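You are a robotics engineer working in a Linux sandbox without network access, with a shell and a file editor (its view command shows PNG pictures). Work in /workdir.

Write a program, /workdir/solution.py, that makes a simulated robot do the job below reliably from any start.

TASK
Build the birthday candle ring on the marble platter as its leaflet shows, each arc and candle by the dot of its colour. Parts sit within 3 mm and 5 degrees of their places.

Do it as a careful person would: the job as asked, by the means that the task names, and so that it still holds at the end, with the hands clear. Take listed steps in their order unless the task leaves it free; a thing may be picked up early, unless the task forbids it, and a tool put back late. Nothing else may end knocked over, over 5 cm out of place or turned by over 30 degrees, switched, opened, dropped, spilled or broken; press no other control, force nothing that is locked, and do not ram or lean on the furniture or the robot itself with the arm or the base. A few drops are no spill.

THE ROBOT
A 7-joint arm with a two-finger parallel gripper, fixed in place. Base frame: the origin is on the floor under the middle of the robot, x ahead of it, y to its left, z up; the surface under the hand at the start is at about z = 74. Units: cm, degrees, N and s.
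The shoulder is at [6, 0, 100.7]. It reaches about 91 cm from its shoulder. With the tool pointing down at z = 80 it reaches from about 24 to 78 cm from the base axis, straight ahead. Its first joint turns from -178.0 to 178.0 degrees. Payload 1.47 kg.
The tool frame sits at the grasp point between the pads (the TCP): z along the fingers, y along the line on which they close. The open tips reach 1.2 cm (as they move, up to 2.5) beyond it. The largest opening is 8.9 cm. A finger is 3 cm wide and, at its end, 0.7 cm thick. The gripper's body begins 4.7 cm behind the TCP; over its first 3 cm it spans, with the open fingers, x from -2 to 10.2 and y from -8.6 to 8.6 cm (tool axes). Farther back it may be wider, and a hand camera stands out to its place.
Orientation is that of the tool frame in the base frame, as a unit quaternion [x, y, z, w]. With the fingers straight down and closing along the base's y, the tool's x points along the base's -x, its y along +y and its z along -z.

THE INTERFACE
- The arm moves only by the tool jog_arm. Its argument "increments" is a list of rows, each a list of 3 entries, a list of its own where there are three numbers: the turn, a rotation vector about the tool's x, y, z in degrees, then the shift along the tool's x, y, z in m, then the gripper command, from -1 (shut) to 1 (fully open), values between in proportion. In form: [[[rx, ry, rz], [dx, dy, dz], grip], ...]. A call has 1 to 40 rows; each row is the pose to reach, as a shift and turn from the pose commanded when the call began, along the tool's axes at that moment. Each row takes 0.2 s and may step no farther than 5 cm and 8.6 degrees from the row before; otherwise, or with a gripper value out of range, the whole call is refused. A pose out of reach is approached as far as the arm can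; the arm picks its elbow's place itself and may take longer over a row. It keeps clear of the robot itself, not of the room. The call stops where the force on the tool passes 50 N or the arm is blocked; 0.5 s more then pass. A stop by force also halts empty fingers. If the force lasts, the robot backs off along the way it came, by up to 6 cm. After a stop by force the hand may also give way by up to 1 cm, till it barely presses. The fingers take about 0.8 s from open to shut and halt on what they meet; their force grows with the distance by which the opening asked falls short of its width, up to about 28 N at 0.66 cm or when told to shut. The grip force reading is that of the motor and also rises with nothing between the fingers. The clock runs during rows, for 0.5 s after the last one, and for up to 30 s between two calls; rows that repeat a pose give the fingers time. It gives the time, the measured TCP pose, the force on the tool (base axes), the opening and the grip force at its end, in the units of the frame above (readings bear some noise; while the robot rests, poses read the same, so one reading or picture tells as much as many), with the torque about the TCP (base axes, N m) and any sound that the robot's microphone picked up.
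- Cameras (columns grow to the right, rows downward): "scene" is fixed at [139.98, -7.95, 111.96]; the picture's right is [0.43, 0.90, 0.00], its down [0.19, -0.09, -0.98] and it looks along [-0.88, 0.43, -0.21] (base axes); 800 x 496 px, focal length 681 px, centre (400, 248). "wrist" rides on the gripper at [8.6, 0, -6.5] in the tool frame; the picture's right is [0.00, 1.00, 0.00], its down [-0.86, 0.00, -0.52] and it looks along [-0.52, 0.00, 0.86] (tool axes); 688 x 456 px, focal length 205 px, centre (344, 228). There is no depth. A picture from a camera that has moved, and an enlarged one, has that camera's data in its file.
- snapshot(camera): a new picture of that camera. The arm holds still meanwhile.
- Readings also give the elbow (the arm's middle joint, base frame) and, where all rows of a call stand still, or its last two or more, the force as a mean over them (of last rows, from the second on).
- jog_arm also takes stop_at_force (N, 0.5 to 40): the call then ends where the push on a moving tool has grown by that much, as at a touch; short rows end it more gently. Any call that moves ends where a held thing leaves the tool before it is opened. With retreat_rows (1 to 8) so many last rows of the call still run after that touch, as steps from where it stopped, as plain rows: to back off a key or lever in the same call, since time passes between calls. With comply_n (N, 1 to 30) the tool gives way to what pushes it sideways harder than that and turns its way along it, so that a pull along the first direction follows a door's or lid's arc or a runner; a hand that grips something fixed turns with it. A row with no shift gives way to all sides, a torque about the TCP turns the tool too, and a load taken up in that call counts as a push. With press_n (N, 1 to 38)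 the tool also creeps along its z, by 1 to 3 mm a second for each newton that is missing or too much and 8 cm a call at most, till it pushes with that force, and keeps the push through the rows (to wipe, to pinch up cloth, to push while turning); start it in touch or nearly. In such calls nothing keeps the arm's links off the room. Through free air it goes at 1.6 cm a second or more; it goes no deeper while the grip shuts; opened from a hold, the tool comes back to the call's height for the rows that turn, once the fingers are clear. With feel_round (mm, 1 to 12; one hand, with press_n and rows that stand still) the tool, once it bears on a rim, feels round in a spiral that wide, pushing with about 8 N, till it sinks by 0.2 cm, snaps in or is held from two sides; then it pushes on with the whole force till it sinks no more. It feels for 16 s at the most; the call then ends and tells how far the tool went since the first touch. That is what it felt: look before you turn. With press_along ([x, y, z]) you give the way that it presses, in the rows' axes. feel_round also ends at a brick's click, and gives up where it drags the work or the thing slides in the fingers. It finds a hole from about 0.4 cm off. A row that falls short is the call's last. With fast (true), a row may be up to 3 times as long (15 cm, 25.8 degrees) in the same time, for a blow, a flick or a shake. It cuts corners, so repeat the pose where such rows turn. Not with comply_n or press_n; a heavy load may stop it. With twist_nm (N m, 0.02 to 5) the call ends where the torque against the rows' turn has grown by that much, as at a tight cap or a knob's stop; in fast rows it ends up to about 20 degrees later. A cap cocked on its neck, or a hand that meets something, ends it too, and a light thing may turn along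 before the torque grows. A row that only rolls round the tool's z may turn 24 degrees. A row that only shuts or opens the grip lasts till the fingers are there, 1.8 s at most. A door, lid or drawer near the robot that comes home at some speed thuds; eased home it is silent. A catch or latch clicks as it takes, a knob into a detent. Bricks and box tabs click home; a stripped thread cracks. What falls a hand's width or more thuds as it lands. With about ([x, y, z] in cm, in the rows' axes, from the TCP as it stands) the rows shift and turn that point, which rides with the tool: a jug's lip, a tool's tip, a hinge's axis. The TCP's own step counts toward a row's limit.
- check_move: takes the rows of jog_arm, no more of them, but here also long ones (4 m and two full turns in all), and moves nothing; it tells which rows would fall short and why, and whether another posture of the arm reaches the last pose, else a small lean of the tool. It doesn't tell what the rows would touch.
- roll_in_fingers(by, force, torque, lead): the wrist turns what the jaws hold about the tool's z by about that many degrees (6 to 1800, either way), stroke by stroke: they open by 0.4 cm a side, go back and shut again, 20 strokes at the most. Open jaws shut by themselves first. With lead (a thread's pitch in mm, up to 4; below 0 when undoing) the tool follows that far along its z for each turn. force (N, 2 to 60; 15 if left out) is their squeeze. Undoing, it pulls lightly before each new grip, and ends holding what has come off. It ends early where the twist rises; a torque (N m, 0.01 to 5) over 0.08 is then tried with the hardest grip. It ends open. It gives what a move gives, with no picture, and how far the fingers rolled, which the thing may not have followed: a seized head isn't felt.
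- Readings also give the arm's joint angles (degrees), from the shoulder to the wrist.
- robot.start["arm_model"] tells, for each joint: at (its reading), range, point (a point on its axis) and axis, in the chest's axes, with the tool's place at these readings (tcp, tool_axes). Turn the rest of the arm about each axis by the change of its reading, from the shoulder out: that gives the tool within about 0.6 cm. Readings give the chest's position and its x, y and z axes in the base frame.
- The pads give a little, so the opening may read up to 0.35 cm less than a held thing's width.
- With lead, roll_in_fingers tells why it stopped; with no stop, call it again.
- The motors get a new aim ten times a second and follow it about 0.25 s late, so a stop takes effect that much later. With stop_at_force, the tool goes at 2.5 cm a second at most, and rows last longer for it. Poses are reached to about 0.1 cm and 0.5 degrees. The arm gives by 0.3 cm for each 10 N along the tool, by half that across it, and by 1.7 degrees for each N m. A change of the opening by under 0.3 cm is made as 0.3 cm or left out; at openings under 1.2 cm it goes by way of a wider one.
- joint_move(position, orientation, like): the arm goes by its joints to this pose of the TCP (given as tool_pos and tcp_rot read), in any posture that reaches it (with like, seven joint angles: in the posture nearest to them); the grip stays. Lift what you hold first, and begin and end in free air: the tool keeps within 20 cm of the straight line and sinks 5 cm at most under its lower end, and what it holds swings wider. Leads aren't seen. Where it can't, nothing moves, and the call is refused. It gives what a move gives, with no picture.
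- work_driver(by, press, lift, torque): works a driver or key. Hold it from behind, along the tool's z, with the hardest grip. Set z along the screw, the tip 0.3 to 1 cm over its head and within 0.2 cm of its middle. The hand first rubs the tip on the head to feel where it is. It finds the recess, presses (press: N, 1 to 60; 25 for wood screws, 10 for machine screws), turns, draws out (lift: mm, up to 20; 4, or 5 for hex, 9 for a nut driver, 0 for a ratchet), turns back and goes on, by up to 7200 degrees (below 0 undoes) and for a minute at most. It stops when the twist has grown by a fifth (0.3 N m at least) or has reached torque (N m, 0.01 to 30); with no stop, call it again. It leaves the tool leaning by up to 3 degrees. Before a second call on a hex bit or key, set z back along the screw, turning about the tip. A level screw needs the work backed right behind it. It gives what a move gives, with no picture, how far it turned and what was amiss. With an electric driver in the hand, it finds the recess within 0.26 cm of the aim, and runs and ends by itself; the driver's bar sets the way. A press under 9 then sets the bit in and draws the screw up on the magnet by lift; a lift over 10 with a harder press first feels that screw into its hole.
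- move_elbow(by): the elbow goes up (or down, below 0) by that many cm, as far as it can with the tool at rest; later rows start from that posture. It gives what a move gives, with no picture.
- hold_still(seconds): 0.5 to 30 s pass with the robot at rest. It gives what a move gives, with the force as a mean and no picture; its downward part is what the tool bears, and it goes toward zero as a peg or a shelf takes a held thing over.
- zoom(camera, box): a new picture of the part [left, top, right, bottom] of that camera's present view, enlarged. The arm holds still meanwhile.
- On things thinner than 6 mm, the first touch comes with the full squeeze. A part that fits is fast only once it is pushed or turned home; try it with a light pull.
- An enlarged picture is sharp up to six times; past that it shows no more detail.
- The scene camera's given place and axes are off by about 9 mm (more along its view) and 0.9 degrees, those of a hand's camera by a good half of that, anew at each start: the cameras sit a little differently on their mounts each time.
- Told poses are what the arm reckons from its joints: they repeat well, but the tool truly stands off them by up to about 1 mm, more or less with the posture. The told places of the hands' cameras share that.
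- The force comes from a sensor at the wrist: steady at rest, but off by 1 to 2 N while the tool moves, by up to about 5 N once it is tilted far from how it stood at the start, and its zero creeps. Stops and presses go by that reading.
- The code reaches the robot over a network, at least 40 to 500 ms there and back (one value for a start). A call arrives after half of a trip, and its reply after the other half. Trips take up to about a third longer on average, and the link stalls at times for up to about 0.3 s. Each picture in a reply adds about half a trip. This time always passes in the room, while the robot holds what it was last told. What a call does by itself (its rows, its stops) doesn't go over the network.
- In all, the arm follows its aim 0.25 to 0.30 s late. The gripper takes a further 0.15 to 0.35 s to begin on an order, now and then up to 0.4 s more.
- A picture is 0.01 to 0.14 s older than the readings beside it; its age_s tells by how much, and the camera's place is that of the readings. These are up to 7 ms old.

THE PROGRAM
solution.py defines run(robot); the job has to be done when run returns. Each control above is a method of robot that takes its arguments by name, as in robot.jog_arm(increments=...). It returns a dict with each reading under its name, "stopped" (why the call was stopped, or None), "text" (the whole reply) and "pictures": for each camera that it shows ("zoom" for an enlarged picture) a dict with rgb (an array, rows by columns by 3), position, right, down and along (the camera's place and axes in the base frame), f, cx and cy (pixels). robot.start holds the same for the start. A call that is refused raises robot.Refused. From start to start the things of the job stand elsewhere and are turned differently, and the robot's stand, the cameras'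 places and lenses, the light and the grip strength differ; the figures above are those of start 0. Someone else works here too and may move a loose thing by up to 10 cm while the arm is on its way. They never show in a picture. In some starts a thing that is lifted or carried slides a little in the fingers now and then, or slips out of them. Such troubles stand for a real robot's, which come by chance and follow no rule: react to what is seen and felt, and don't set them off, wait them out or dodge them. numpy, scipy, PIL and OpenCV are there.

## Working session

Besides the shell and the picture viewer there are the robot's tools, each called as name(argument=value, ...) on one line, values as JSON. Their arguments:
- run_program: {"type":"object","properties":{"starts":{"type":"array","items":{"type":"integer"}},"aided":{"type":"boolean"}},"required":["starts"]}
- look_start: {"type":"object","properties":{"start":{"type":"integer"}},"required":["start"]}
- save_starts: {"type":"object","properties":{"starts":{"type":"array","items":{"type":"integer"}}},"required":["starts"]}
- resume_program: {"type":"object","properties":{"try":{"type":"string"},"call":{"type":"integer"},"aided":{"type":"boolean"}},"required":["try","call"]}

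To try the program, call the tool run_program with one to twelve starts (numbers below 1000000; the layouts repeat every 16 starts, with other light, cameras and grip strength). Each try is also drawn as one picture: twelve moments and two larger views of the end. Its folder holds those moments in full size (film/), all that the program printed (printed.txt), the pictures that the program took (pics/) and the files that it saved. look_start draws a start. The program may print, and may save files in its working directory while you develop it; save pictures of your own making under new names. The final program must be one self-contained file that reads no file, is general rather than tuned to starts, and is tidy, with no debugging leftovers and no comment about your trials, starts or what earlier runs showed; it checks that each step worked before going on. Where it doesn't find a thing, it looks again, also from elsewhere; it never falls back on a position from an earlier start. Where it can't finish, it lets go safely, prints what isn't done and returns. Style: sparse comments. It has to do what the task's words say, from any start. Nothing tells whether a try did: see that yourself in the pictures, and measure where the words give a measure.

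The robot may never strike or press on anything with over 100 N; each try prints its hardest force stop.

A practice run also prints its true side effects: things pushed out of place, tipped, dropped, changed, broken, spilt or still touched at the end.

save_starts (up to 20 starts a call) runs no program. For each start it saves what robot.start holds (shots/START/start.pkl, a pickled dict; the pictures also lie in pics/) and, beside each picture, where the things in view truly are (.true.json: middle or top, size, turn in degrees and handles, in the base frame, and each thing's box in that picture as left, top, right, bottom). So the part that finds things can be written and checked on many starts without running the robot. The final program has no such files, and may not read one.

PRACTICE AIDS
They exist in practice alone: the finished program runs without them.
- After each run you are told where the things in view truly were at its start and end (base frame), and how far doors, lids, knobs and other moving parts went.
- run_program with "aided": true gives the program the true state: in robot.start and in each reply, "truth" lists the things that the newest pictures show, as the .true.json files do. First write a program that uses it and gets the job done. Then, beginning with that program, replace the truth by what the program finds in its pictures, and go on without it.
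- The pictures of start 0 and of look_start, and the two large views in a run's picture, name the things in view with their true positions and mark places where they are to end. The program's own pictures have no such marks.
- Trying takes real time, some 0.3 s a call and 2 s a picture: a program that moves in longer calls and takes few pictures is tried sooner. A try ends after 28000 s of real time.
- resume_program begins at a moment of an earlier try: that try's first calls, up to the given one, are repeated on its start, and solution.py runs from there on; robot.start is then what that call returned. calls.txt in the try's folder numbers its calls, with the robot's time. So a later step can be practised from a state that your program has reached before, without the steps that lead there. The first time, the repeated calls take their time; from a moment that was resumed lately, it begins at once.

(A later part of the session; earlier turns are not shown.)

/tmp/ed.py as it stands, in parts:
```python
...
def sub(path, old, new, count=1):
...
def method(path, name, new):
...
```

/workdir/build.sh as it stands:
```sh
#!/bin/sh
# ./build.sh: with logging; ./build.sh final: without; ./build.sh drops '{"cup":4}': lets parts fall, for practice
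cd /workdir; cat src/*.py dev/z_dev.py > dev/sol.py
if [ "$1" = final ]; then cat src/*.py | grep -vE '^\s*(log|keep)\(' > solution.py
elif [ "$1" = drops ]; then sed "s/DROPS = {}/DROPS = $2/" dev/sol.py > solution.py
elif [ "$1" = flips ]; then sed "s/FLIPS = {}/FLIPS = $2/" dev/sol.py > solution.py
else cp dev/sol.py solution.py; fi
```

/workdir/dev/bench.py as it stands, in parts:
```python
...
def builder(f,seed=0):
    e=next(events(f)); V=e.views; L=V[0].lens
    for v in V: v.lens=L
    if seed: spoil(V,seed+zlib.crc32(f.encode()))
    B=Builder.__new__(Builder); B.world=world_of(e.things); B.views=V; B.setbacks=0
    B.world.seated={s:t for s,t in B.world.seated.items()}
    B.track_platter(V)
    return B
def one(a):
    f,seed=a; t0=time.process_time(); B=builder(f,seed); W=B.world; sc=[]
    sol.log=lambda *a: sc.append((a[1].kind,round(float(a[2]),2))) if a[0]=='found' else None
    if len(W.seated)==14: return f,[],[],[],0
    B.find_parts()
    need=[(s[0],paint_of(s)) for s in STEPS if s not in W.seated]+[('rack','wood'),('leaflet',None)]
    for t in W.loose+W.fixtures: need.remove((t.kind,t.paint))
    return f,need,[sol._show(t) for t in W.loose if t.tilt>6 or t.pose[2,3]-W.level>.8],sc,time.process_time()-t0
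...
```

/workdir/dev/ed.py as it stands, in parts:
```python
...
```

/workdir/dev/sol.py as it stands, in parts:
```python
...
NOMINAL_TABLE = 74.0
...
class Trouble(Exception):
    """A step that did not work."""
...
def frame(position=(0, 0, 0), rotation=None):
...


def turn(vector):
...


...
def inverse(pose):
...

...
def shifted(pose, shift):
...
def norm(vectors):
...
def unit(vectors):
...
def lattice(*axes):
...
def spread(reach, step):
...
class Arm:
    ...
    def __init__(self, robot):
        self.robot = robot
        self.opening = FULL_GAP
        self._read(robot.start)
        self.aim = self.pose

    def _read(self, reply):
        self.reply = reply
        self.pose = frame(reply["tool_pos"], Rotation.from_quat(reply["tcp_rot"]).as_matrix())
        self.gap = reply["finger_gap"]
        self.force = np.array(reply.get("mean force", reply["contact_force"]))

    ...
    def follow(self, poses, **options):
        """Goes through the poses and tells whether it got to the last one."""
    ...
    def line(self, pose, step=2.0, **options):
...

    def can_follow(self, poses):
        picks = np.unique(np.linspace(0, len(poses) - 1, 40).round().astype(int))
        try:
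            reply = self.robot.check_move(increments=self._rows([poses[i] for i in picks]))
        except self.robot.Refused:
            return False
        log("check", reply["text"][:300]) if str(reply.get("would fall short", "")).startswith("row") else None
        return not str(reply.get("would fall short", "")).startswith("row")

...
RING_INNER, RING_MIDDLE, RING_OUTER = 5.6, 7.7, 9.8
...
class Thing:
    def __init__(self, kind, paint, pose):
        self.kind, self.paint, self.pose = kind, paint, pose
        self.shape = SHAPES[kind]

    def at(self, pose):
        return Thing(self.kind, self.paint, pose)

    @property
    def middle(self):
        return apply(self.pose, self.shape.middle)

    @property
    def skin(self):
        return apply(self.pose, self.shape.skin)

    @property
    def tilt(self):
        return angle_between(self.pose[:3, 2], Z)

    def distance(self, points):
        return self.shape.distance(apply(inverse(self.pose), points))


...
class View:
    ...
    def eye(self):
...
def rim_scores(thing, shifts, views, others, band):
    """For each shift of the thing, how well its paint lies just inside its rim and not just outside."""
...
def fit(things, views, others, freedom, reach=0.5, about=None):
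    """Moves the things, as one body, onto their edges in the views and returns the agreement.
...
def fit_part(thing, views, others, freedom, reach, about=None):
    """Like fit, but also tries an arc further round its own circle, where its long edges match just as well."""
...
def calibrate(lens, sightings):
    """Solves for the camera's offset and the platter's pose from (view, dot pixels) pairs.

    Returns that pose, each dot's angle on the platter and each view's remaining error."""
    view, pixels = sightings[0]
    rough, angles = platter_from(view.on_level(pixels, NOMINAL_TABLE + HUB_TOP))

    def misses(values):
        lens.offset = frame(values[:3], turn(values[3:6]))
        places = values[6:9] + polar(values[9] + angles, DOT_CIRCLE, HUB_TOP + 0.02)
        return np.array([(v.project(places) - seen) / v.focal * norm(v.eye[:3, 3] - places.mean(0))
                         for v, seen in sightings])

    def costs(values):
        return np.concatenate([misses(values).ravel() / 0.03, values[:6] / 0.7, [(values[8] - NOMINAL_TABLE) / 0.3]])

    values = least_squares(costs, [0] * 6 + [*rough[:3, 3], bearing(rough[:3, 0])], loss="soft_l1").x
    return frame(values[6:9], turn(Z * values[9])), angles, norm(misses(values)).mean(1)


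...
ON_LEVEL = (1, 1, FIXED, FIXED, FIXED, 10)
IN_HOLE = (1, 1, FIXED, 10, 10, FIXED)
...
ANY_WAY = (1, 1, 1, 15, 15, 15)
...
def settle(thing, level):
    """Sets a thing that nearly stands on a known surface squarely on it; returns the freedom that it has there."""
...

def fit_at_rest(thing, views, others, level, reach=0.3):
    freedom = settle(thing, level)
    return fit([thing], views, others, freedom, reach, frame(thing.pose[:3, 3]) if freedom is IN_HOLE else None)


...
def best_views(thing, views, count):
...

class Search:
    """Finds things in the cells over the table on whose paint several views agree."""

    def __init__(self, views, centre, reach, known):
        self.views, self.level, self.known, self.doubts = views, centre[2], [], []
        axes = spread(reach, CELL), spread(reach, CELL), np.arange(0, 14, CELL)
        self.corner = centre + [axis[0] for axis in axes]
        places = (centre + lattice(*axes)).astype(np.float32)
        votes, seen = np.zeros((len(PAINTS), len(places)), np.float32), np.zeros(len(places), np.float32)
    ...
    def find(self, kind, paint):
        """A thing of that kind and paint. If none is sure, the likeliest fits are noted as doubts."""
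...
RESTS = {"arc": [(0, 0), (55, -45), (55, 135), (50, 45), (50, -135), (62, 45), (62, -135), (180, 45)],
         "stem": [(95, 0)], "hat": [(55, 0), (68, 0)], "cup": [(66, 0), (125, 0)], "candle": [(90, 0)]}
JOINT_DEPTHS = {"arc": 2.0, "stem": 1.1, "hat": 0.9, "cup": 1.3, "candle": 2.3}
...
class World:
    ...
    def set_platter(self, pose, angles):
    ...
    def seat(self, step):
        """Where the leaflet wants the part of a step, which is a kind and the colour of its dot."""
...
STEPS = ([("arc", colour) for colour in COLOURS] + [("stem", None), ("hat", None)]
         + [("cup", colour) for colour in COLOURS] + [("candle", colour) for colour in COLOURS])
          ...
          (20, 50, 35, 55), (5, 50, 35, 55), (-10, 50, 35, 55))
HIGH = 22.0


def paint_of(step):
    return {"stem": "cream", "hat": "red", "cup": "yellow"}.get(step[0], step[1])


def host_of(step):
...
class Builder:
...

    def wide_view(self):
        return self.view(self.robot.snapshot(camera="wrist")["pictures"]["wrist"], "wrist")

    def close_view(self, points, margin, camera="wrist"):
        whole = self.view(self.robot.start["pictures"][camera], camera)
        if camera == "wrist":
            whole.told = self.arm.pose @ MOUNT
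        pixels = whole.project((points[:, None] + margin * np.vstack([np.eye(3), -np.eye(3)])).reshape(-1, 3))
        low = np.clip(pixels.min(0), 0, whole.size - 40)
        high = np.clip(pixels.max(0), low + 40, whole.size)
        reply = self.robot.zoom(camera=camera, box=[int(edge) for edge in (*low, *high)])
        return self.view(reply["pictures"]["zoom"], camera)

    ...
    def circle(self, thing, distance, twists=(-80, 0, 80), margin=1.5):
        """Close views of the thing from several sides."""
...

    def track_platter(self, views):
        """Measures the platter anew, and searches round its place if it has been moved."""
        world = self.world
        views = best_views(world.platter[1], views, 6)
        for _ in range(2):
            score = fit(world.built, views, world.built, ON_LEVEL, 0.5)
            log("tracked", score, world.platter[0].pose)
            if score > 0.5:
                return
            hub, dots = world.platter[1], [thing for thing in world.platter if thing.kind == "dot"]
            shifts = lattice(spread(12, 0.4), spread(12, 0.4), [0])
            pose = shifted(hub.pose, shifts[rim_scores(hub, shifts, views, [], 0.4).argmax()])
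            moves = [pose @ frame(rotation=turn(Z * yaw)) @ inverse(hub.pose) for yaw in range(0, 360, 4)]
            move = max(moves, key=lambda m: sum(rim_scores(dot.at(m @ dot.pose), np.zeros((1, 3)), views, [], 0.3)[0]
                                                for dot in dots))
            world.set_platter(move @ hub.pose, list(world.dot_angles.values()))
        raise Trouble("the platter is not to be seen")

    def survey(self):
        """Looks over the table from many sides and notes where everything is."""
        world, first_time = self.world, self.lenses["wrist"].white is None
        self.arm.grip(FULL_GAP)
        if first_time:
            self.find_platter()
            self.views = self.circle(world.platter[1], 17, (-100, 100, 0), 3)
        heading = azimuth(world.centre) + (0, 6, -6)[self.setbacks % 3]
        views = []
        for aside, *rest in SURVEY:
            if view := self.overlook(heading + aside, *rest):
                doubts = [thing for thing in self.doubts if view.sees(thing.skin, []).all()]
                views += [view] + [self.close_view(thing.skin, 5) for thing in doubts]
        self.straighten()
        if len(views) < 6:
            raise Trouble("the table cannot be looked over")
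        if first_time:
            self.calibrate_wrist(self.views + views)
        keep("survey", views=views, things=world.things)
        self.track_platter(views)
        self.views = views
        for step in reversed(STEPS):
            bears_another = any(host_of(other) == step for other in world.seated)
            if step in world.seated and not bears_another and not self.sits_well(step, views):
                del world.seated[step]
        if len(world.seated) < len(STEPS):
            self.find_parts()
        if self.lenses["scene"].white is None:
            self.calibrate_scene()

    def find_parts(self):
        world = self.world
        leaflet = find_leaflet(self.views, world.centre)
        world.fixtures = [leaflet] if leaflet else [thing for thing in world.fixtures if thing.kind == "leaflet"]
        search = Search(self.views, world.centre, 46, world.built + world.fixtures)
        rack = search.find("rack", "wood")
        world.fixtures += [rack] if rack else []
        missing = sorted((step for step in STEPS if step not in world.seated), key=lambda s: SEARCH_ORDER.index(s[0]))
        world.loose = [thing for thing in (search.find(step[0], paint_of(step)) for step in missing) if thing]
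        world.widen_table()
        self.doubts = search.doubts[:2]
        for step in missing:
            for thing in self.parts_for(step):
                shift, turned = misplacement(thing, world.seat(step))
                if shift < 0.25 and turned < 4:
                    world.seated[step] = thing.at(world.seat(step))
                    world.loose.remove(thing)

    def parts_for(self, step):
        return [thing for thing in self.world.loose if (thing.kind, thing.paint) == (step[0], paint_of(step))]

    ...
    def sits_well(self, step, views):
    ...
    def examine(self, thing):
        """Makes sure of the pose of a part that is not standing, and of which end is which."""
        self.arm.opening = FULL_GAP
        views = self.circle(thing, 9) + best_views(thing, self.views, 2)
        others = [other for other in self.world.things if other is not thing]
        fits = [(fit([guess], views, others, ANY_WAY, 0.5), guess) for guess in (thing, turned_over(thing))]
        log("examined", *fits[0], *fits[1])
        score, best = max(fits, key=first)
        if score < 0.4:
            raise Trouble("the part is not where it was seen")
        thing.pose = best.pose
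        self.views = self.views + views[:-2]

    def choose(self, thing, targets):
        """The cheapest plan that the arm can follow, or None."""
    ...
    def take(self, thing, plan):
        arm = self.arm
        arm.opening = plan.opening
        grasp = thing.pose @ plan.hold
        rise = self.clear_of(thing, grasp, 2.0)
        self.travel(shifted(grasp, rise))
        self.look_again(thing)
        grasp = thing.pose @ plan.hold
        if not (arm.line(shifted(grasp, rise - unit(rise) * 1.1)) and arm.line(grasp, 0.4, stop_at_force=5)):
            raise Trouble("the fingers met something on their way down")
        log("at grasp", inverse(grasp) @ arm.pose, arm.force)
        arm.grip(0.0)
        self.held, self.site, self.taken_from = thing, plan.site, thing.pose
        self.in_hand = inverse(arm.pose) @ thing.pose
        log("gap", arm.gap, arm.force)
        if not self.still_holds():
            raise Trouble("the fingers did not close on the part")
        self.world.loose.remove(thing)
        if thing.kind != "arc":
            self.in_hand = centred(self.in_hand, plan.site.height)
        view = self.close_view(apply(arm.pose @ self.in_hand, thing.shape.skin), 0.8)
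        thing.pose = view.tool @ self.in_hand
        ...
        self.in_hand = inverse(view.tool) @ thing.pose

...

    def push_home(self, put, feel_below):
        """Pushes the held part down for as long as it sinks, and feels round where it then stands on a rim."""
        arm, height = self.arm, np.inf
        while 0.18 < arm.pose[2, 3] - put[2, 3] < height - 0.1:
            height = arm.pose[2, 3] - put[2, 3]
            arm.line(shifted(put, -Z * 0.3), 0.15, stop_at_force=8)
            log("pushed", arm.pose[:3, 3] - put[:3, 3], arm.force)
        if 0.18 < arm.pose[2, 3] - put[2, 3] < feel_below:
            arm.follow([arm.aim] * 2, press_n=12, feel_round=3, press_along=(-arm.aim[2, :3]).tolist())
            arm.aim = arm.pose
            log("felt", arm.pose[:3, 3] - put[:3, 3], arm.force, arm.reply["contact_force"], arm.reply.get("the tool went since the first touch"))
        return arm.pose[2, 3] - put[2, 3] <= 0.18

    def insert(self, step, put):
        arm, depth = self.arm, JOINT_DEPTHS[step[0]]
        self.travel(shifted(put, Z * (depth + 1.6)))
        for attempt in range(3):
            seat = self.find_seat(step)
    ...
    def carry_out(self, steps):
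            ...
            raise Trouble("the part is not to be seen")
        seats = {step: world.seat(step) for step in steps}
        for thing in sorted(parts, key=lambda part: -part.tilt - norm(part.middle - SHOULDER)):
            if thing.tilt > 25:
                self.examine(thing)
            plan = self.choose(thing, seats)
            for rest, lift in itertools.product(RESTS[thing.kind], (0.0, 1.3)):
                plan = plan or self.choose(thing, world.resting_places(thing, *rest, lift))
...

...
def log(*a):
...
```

```bash
cd /workdir/dev && python3 - <<'E'
from ed import *
sub(B,'''        self.reply = reply
''','''        self.reply, self.at_rest = reply, False
''')
sub(B,'''    def can_follow(self, poses):''','''    def rest(self):
        """Lets the arm come to a standstill, since a picture is a little older than the pose told with it."""
        if not self.at_rest:
            self._read(self.robot.hold_still(seconds=0.5))
            self.at_rest = True

    def can_follow(self, poses):''')
sub(B,'''        self.aim = self.pose
        return not self.reply["stopped"]
''','''        arrived = not self.reply["stopped"]
        self.rest()
        self.aim = self.pose
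        return arrived
''')
sub(G,'''    def wide_view(self):
''','''    def wide_view(self):
        self.arm.rest()
''')
sub(G,'''camera="wrist"):
''','''camera="wrist"):
        self.arm.rest()
''')
sub(G,'''            self.views = self.circle(world.platter[1], 17, (-100, 100, 0), 3)
''','''            self.views = self.circle(world.hub, 17, (0, -100, 100), 2) + self.circle(world.hub, 6, (100, -100, 0), 2)
''')
import re
s=open(G).read().replace("world.platter[1]","world.hub"); open(G,'w').write(s)
sub(F,'''    @property
    def centre(self):
        return self.platter[0].pose[:3, 3]
''','''    @property
    def hub(self):
        return self.platter[1]

    @property
    def centre(self):
        return self.hub.pose[:3, 3]
''')
sub(D,'''    def misses(values):''','''    noise = np.array([0.015 + 0.3 * norm(v.eye[:3, 3] - rough[:3, 3]) / v.focal for v, _ in sightings])

    def misses(values):''')
sub(D,'''HUB_TOP))

    noise''','''HUB_TOP))
    noise''')
sub(D,'''        return np.concatenate([misses(values).ravel() / 0.03, values[:6] / 0.7, [(values[8] - NOMINAL_TABLE) / 0.3]])''',
'''        return np.hstack([(misses(values).T / noise).ravel(), values[:6] / 0.7, (values[8] - NOMINAL_TABLE) / 0.3])''')
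method(G,'push_home','''    def push_home(self, put, feel_below):
        """Pushes the held part down for as long as it sinks, feeling round where it stands on a rim."""
        arm, before = self.arm, np.inf

        def height():
            return arm.pose[2, 3] - put[2, 3]

        while SEATED < height() < before - 0.1:
            before = height()
            arm.line(shifted(put, -Z * 0.3), 0.15, stop_at_force=8)
            log("pushed", arm.pose[:3, 3] - put[:3, 3], arm.force)
            if max(SEATED, before - 0.1) < height() < feel_below:
                arm.follow([arm.aim] * 2, press_n=12, feel_round=3, press_along=(-arm.aim[2, :3]).tolist())
                arm.aim = arm.pose
                log("felt", arm.pose[:3, 3] - put[:3, 3], arm.force, arm.reply["contact_force"], arm.reply.get("the tool went since the first touch"))
        return height() <= SEATED
''')
sub(G,"HIGH = 22.0\n","HIGH = 22.0\nSEATED = 0.18\n")
sub(G,'''        if not (arm.line(shifted(grasp, rise - unit(rise) * 1.1)) and arm.line(grasp, 0.4, stop_at_force=5)):
            raise Trouble("the fingers met something on their way down")
''','''        if not (arm.line(shifted(grasp, rise - unit(rise) * 1.1)) and arm.line(grasp, 0.4, stop_at_force=5)):
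            if norm(arm.pose[:3, 3] - grasp[:3, 3]) > 0.25:
                raise Trouble("the fingers met something on their way down")
''')
sub(G,'''        thing.pose = best.pose
        self.views''','''        thing.pose = best.pose
        rest_on(thing, self.world.level)
        self.views''')
sub(E,'''def fit_at_rest(thing, views, others, level, reach=0.3):
    freedom = settle(thing, level)
    return fit([thing], views, others, freedom, reach, frame(thing.pose[:3, 3]) if freedom is IN_HOLE else None)
''','''def rest_on(thing, level):
    """Makes a thing that nearly touches the table touch it."""
    gap = thing.skin[:, 2].min() - level
    if gap < 0.15:
        thing.pose = shifted(thing.pose, -Z * gap)


def fit_at_rest(thing, views, others, level):
    freedom = settle(thing, level)
    fit([thing], views, others, freedom, 0.3, frame(thing.pose[:3, 3]) if freedom is IN_HOLE else None)
    rest_on(thing, level)
''')
sub(F,'"hat": [(55, 0), (68, 0)]','"hat": [(0, 0), (48, 0), (56, 0)]')
sub(G,"RESTS[thing.kind], (0.0, 1.3))","RESTS[thing.kind], (0.0, 1.3, 2.6)[:3 if thing.kind == \"hat\" else 2])")
method(G,'track_platter','''    def track_platter(self, views):
        """Measures the platter anew, and searches round its place if it has been moved."""
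        world, angles = self.world, list(self.world.dot_angles.values())
        views = best_views(world.hub, views, 6)
        fits = [(fit(world.built, views, world.built, ON_LEVEL, 0.5), world.hub.pose)]
        if fits[0][0] < 0.5:
            world.set_platter(moved_platter(world.platter, views), angles)
            fits.append((fit(world.built, views, world.built, ON_LEVEL, 0.5), world.hub.pose))
        score, pose = max(fits, key=first)
        log("tracked", score, pose)
        world.set_platter(pose if score > 0.3 else fits[0][1], angles)
        if score <= 0.3:
            raise Trouble("the platter is not to be seen")
''')
sub(E,'''class Search:''','''def moved_platter(platter, views):
    """The rough pose of a platter that has been pushed from its place."""
    hub, dots = platter[1], [thing for thing in platter if thing.kind == "dot"]
    shifts = lattice(spread(12, 0.4), spread(12, 0.4), [0])
    place = shifted(hub.pose, shifts[rim_scores(hub, shifts, views, [], 0.4).argmax()])

    def dots_shown(pose):
        moved = [dot.at(pose @ inverse(hub.pose) @ dot.pose) for dot in dots]
        return sum(rim_scores(dot, np.zeros((1, 3)), views, [], 0.3)[0] for dot in moved)
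    return max((place @ frame(rotation=turn(Z * yaw)) for yaw in range(0, 360, 4)), key=dots_shown)


class Search:''')
sub(G,'''        self.views = views
        for step in reversed(STEPS):
            bears_another = any(host_of(other) == step for other in world.seated)
            if step in world.seated and not bears_another and not self.sits_well(step, views):
                del world.seated[step]
''','''        self.views, world.loose = views, []
        for step in reversed(STEPS):
            bears_another = any(host_of(other) == step for other in world.seated)
            if step in world.seated and not bears_another and not self.sits_well(step, views):
                thing = world.seated.pop(step)
                if fit_part(thing, best_views(thing, views, 6), world.built, ANY_WAY, 0.8) > 0.52:
                    world.loose.append(thing)
''')
sub(G,'''46, world.built + world.fixtures)''','''46, world.things)''')
sub(G,'''        world.loose = [thing for thing in (search.find(step[0], paint_of(step)) for step in missing) if thing]
''','''        for step in missing:
            if len(self.parts_for(step)) < sum(part_of(other) == part_of(step) for other in missing):
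                world.loose += filter(None, [search.find(*part_of(step))])
''')
sub(G,'''def paint_of(step):
    return {"stem": "cream", "hat": "red", "cup": "yellow"}.get(step[0], step[1])
''','''def part_of(step):
    """The kind and paint of the part that a step takes."""
    return step[0], {"stem": "cream", "hat": "red", "cup": "yellow"}.get(step[0], step[1])
''')
sub(G,"== (step[0], paint_of(step))]","== part_of(step)]")
sub('/workdir/dev/bench.py',"(s[0],paint_of(s))","part_of(s)")
sub('/workdir/dev/bench.py',"    B.track_platter(V)\n","    B.world.loose=[]; B.track_platter(V)\n")
sub(G,'''        seats = {step: world.seat(step) for step in steps}
''','''        seats = {step: world.seat(step) for step in steps}
        in_the_way = [thing for thing in world.loose if thing.kind == "arc" and thing not in parts
                      and norm((thing.skin - world.centre)[:, :2]).min() < RING_OUTER]
        if in_the_way:
            parts, seats = in_the_way, {}
''')
sub(G,"            plan = self.choose(thing, seats)\n","            plan = self.choose(thing, seats) if seats else None\n")
E
cd ..; ./build.sh; grep -h ' sits ' runs/01[1589]_*/log.txt | tr -d "(',)" | awk '{k=$4; s[k]=s[k]" "$(NF-1); if($(NF-2)<m[k]||!m[k])m[k]=$(NF-2); if($NF>t[k])t[k]=$NF} END {for(k in s){n=split(s[k],a," "); asort(a); print k,n,"minscore",m[k],"shift",a[int(n*.5)],a[int(n*.9)],a[int(n*.98)],a[n],"turn",t[k]}}' 2>&1 | head
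```

```text
hat 42 minscore 0.75 shift 0.06 0.08 0.12 0.12 turn 1.53
candle 140 minscore 0.69 shift 0.06 0.10 0.14 0.18 turn 1.52
cup 136 minscore 0.63 shift 0.06 0.10 0.12 0.14 turn 1.00
arc 173 minscore 0.57 shift 0.05 0.10 0.18 0.46 turn 6.23
stem 45 minscore 0.76 shift 0.04 0.08 0.08 0.09 turn 1.20
```

```bash
cd /workdir && wc -l src/*.py && cat build.sh && cat src/a_base.py src/b_arm.py
```

```text
  144 src/a_base.py
   98 src/b_arm.py
  161 src/c_shapes.py
  318 src/d_vision.py
  278 src/e_search.py
  230 src/f_plan.py
  509 src/g_job.py
 1738 total
#!/bin/sh
# ./build.sh: with logging; ./build.sh final: without; ./build.sh drops '{"cup":4}': lets parts fall, for practice
cd /workdir; cat src/*.py dev/z_dev.py > dev/sol.py
if [ "$1" = final ]; then cat src/*.py | grep -vE '^\s*(log|keep)\(' > solution.py
elif [ "$1" = drops ]; then sed "s/DROPS = {}/DROPS = $2/" dev/sol.py > solution.py
elif [ "$1" = flips ]; then sed "s/FLIPS = {}/FLIPS = $2/" dev/sol.py > solution.py
else cp dev/sol.py solution.py; fi
"""Builds the birthday candle ring. Lengths are in cm, angles in degrees, poses are 4x4 matrices."""
import collections
import contextlib
import functools
import itertools

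import cv2
import numpy as np
from scipy import ndimage
from scipy.optimize import least_squares
from scipy.spatial.transform import Rotation

X, Y, Z = np.eye(3)
NOMINAL_TABLE = 74.0
SHOULDER = np.array([6.0, 0.0, 100.7])
FULL_GAP = 8.9
COLOURS = ("yellow", "red", "blue", "green")


class Trouble(Exception):
    """A step that did not work."""


def first(pair):
    return pair[0]


# ---------------------------------------------------------------- geometry

def frame(position=(0, 0, 0), rotation=None):
    pose = np.eye(4)
    pose[:3, 3] = position
    if rotation is not None:
        pose[:3, :3] = rotation
    return pose


def turn(vector):
    return Rotation.from_rotvec(vector, degrees=True).as_matrix()


def turn_vector(pose):
    return Rotation.from_matrix(pose[:3, :3]).as_rotvec(degrees=True)


def inverse(pose):
    return frame(-pose[:3, :3].T @ pose[:3, 3], pose[:3, :3].T)


def apply(pose, points):
    return np.asarray(points) @ pose[:3, :3].T + pose[:3, 3]


def shifted(pose, shift):
    return frame(pose[:3, 3] + shift, pose[:3, :3])


def norm(vectors):
    return np.linalg.norm(vectors, axis=-1)


def unit(vectors):
    return vectors / np.maximum(norm(vectors), 1e-9)[..., None]


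def polar(angle, radius=1.0, z=0.0):
    angle = np.radians(angle)
    return np.stack(np.broadcast_arrays(radius * np.cos(angle), radius * np.sin(angle), z), -1)


def bearing(vector):
    return np.degrees(np.arctan2(vector[1], vector[0]))


def wrap(angle):
    return (angle + 180) % 360 - 180


def angle_between(a, b):
    return np.degrees(np.arctan2(norm(np.cross(a, b)), np.dot(a, b)))


def swing(a, b):
    """The shortest turn, as a vector, that takes direction a to direction b."""
    axis = np.cross(a, b)
    return unit(axis if norm(axis) > 1e-9 else Y) * angle_between(a, b)


def lattice(*axes):
    return np.stack(np.meshgrid(*axes, indexing="ij"), -1).reshape(-1, len(axes))


def spread(reach, step):
    count = int(round(reach / step))
    return np.arange(-count, count + 1) * step


def azimuth(point):
    return bearing(point - SHOULDER)


def pointing_down(heading, lean=0.0):
    """Tool axes with the camera's side towards the heading, leaned about the closing line."""
    return turn(Z * heading) @ np.diag([1.0, -1.0, -1.0]) @ turn(Y * lean)


def upward(pose):
    """The steepest way up that lies in the plane of the pads."""
    return unit(Z - pose[2, 1] * pose[:3, 1])


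def tilt_and_twist(pose):
    """Splits a tool pose into its tilt and the wrist's twist from facing away from the robot."""
    tilt = swing(-Z, pose[:3, 2])
    return tilt, wrap(bearing(turn(-tilt) @ pose[:3, 0]) - azimuth(pose[:3, 3]))


def blend(a, b, share):
    rotation = a[:3, :3] @ turn(share * turn_vector(inverse(a) @ b))
    return frame(a[:3, 3] + share * (b[:3, 3] - a[:3, 3]), rotation)


def straight(a, b, step):
    change = inverse(a) @ b
    count = int(max(norm(change[:3, 3]) / step, norm(turn_vector(change)) / 7.6)) + 1
    return [blend(a, b, (i + 1) / count) for i in range(count)]


def sweep(a, b, step=3.0):
    """Poses from a to b that twist the wrist the way round which its joint allows."""
    (tilt_a, twist_a), (tilt_b, twist_b) = tilt_and_twist(a), tilt_and_twist(b)
    start, end = twist_a + azimuth(a[:3, 3]), twist_b + azimuth(b[:3, 3])
    shift = b[:3, 3] - a[:3, 3]
    count = int(max(norm(shift) / step, (abs(end - start) + norm(tilt_b - tilt_a)) / 7.5)) + 1
    return [frame(a[:3, 3] + s * shift,
                  turn(tilt_a + s * (tilt_b - tilt_a)) @ pointing_down(start + s * (end - start)))
            for s in np.arange(1, count + 1) / count]


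def tip_reach(gap):
    """How far the fingertips stand beyond the TCP; they ride on links of 5.5 cm."""
    return np.sqrt(5.5 ** 2 - (gap / 2 - 0.894) ** 2) - 3.0


# ---------------------------------------------------------------- the arm

UPPER_ARM, FOREARM = 29.77, 35.12


def wrist(pose):
    outward = turn(swing(-Z, pose[:3, 2])) @ polar(azimuth(pose[:3, 3]))
    return pose[:3, 3] - 24.7 * pose[:3, 2] - 7.6 * outward


def plain_posture(pose):
    """Joint angles that keep the whole arm in the upright plane through the shoulder and the tool."""
    heading, line = azimuth(pose[:3, 3]), wrist(pose) - SHOULDER
    rise, fall = (np.degrees(np.arccos(np.clip((a * a + line @ line - b * b) / (2 * a * norm(line)), -1, 1)))
                  for a, b in ((UPPER_ARM, FOREARM), (FOREARM, UPPER_ARM)))
    upper, fore = angle_between(Z, line) - rise - 10.2, angle_between(Z, line) + fall + 12.7
    hand = 90 + angle_between(polar(heading), pose[:3, 2])
    return [float(angle) for angle in (heading, upper, 0, fore - upper, 0, hand - fore, -tilt_and_twist(pose)[1])]


class Arm:
    """Moves the tool through poses given in the base frame."""

    def __init__(self, robot):
        self.robot = robot
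        self.opening = FULL_GAP
        self._read(robot.start)
        self.aim = self.pose

    def _read(self, reply):
        self.reply, self.at_rest = reply, False
        self.pose = frame(reply["tool_pos"], Rotation.from_quat(reply["tcp_rot"]).as_matrix())
        self.gap = reply["finger_gap"]
        self.force = np.array(reply.get("mean force", reply["contact_force"]))

    def _rows(self, poses):
        grip = float(np.clip(2 * self.opening / FULL_GAP - 1, -1, 1))
        rows, vector = [], np.zeros(3)
        for step in inverse(self.aim) @ np.array(poses):
            short_way = turn_vector(step)
            long_way = short_way - 360 * unit(short_way)
            vector = long_way if norm(long_way - vector) < norm(short_way - vector) else short_way
            rows.append([vector.tolist(), (step[:3, 3] / 100).tolist(), grip])
        return rows

    def follow(self, poses, **options):
        """Goes through the poses and tells whether it got to the last one."""
        size = 40 if all(norm(turn_vector(inverse(self.aim) @ pose)) < 80 for pose in poses) else 22
        for index in range(0, len(poses), size):
            batch = poses[index:index + size]
            self._read(self.robot.jog_arm(increments=self._rows(batch), **options))
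            miss = inverse(batch[-1]) @ self.pose
            if self.reply["stopped"] or norm(miss[:3, 3]) > 0.8 or norm(turn_vector(miss)) > 3:
                self.aim = self.pose
                return False
            # Rows count from the commanded pose, which is not told: readings in free air keep it true.
            moved_freely = norm(self.force) < 2 and norm(batch[-1][:3, 3] - self.aim[:3, 3]) > 1
            self.aim = blend(batch[-1], self.pose, 0.4 if moved_freely else 0.0)
        return True

    def line(self, pose, step=2.0, **options):
        return self.follow(straight(self.aim, pose, step), **options)

    def grip(self, opening):
        self.opening = opening
        self.follow([self.aim] * 3)

    def rest(self):
        """Lets the arm come to a standstill, since a picture is a little older than the pose told with it."""
        if not self.at_rest:
            self._read(self.robot.hold_still(seconds=0.5))
            self.at_rest = True

    def can_follow(self, poses):
        picks = np.unique(np.linspace(0, len(poses) - 1, 40).round().astype(int))
        try:
            reply = self.robot.check_move(increments=self._rows([poses[i] for i in picks]))
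        except self.robot.Refused:
            return False
        log("check", reply["text"][:300]) if str(reply.get("would fall short", "")).startswith("row") else None
        return not str(reply.get("would fall short", "")).startswith("row")

    def swing_to(self, pose):
        """Goes by the joints, which also undoes any drift of the elbow; only for moves high in the air."""
        orientation = Rotation.from_matrix(pose[:3, :3]).as_quat().tolist()
        try:
            self._read(self.robot.joint_move(position=pose[:3, 3].tolist(), orientation=orientation,
                                             like=plain_posture(pose)))
        except self.robot.Refused as refusal:
            log("swing refused", self.reply["joint angles"], refusal)
            return False
        log("swung", np.round(self.reply["joint angles"]).astype(int), np.round(plain_posture(pose)).astype(int), inverse(pose) @ self.pose)
        arrived = not self.reply["stopped"]
        self.rest()
        self.aim = self.pose
        return arrived
```

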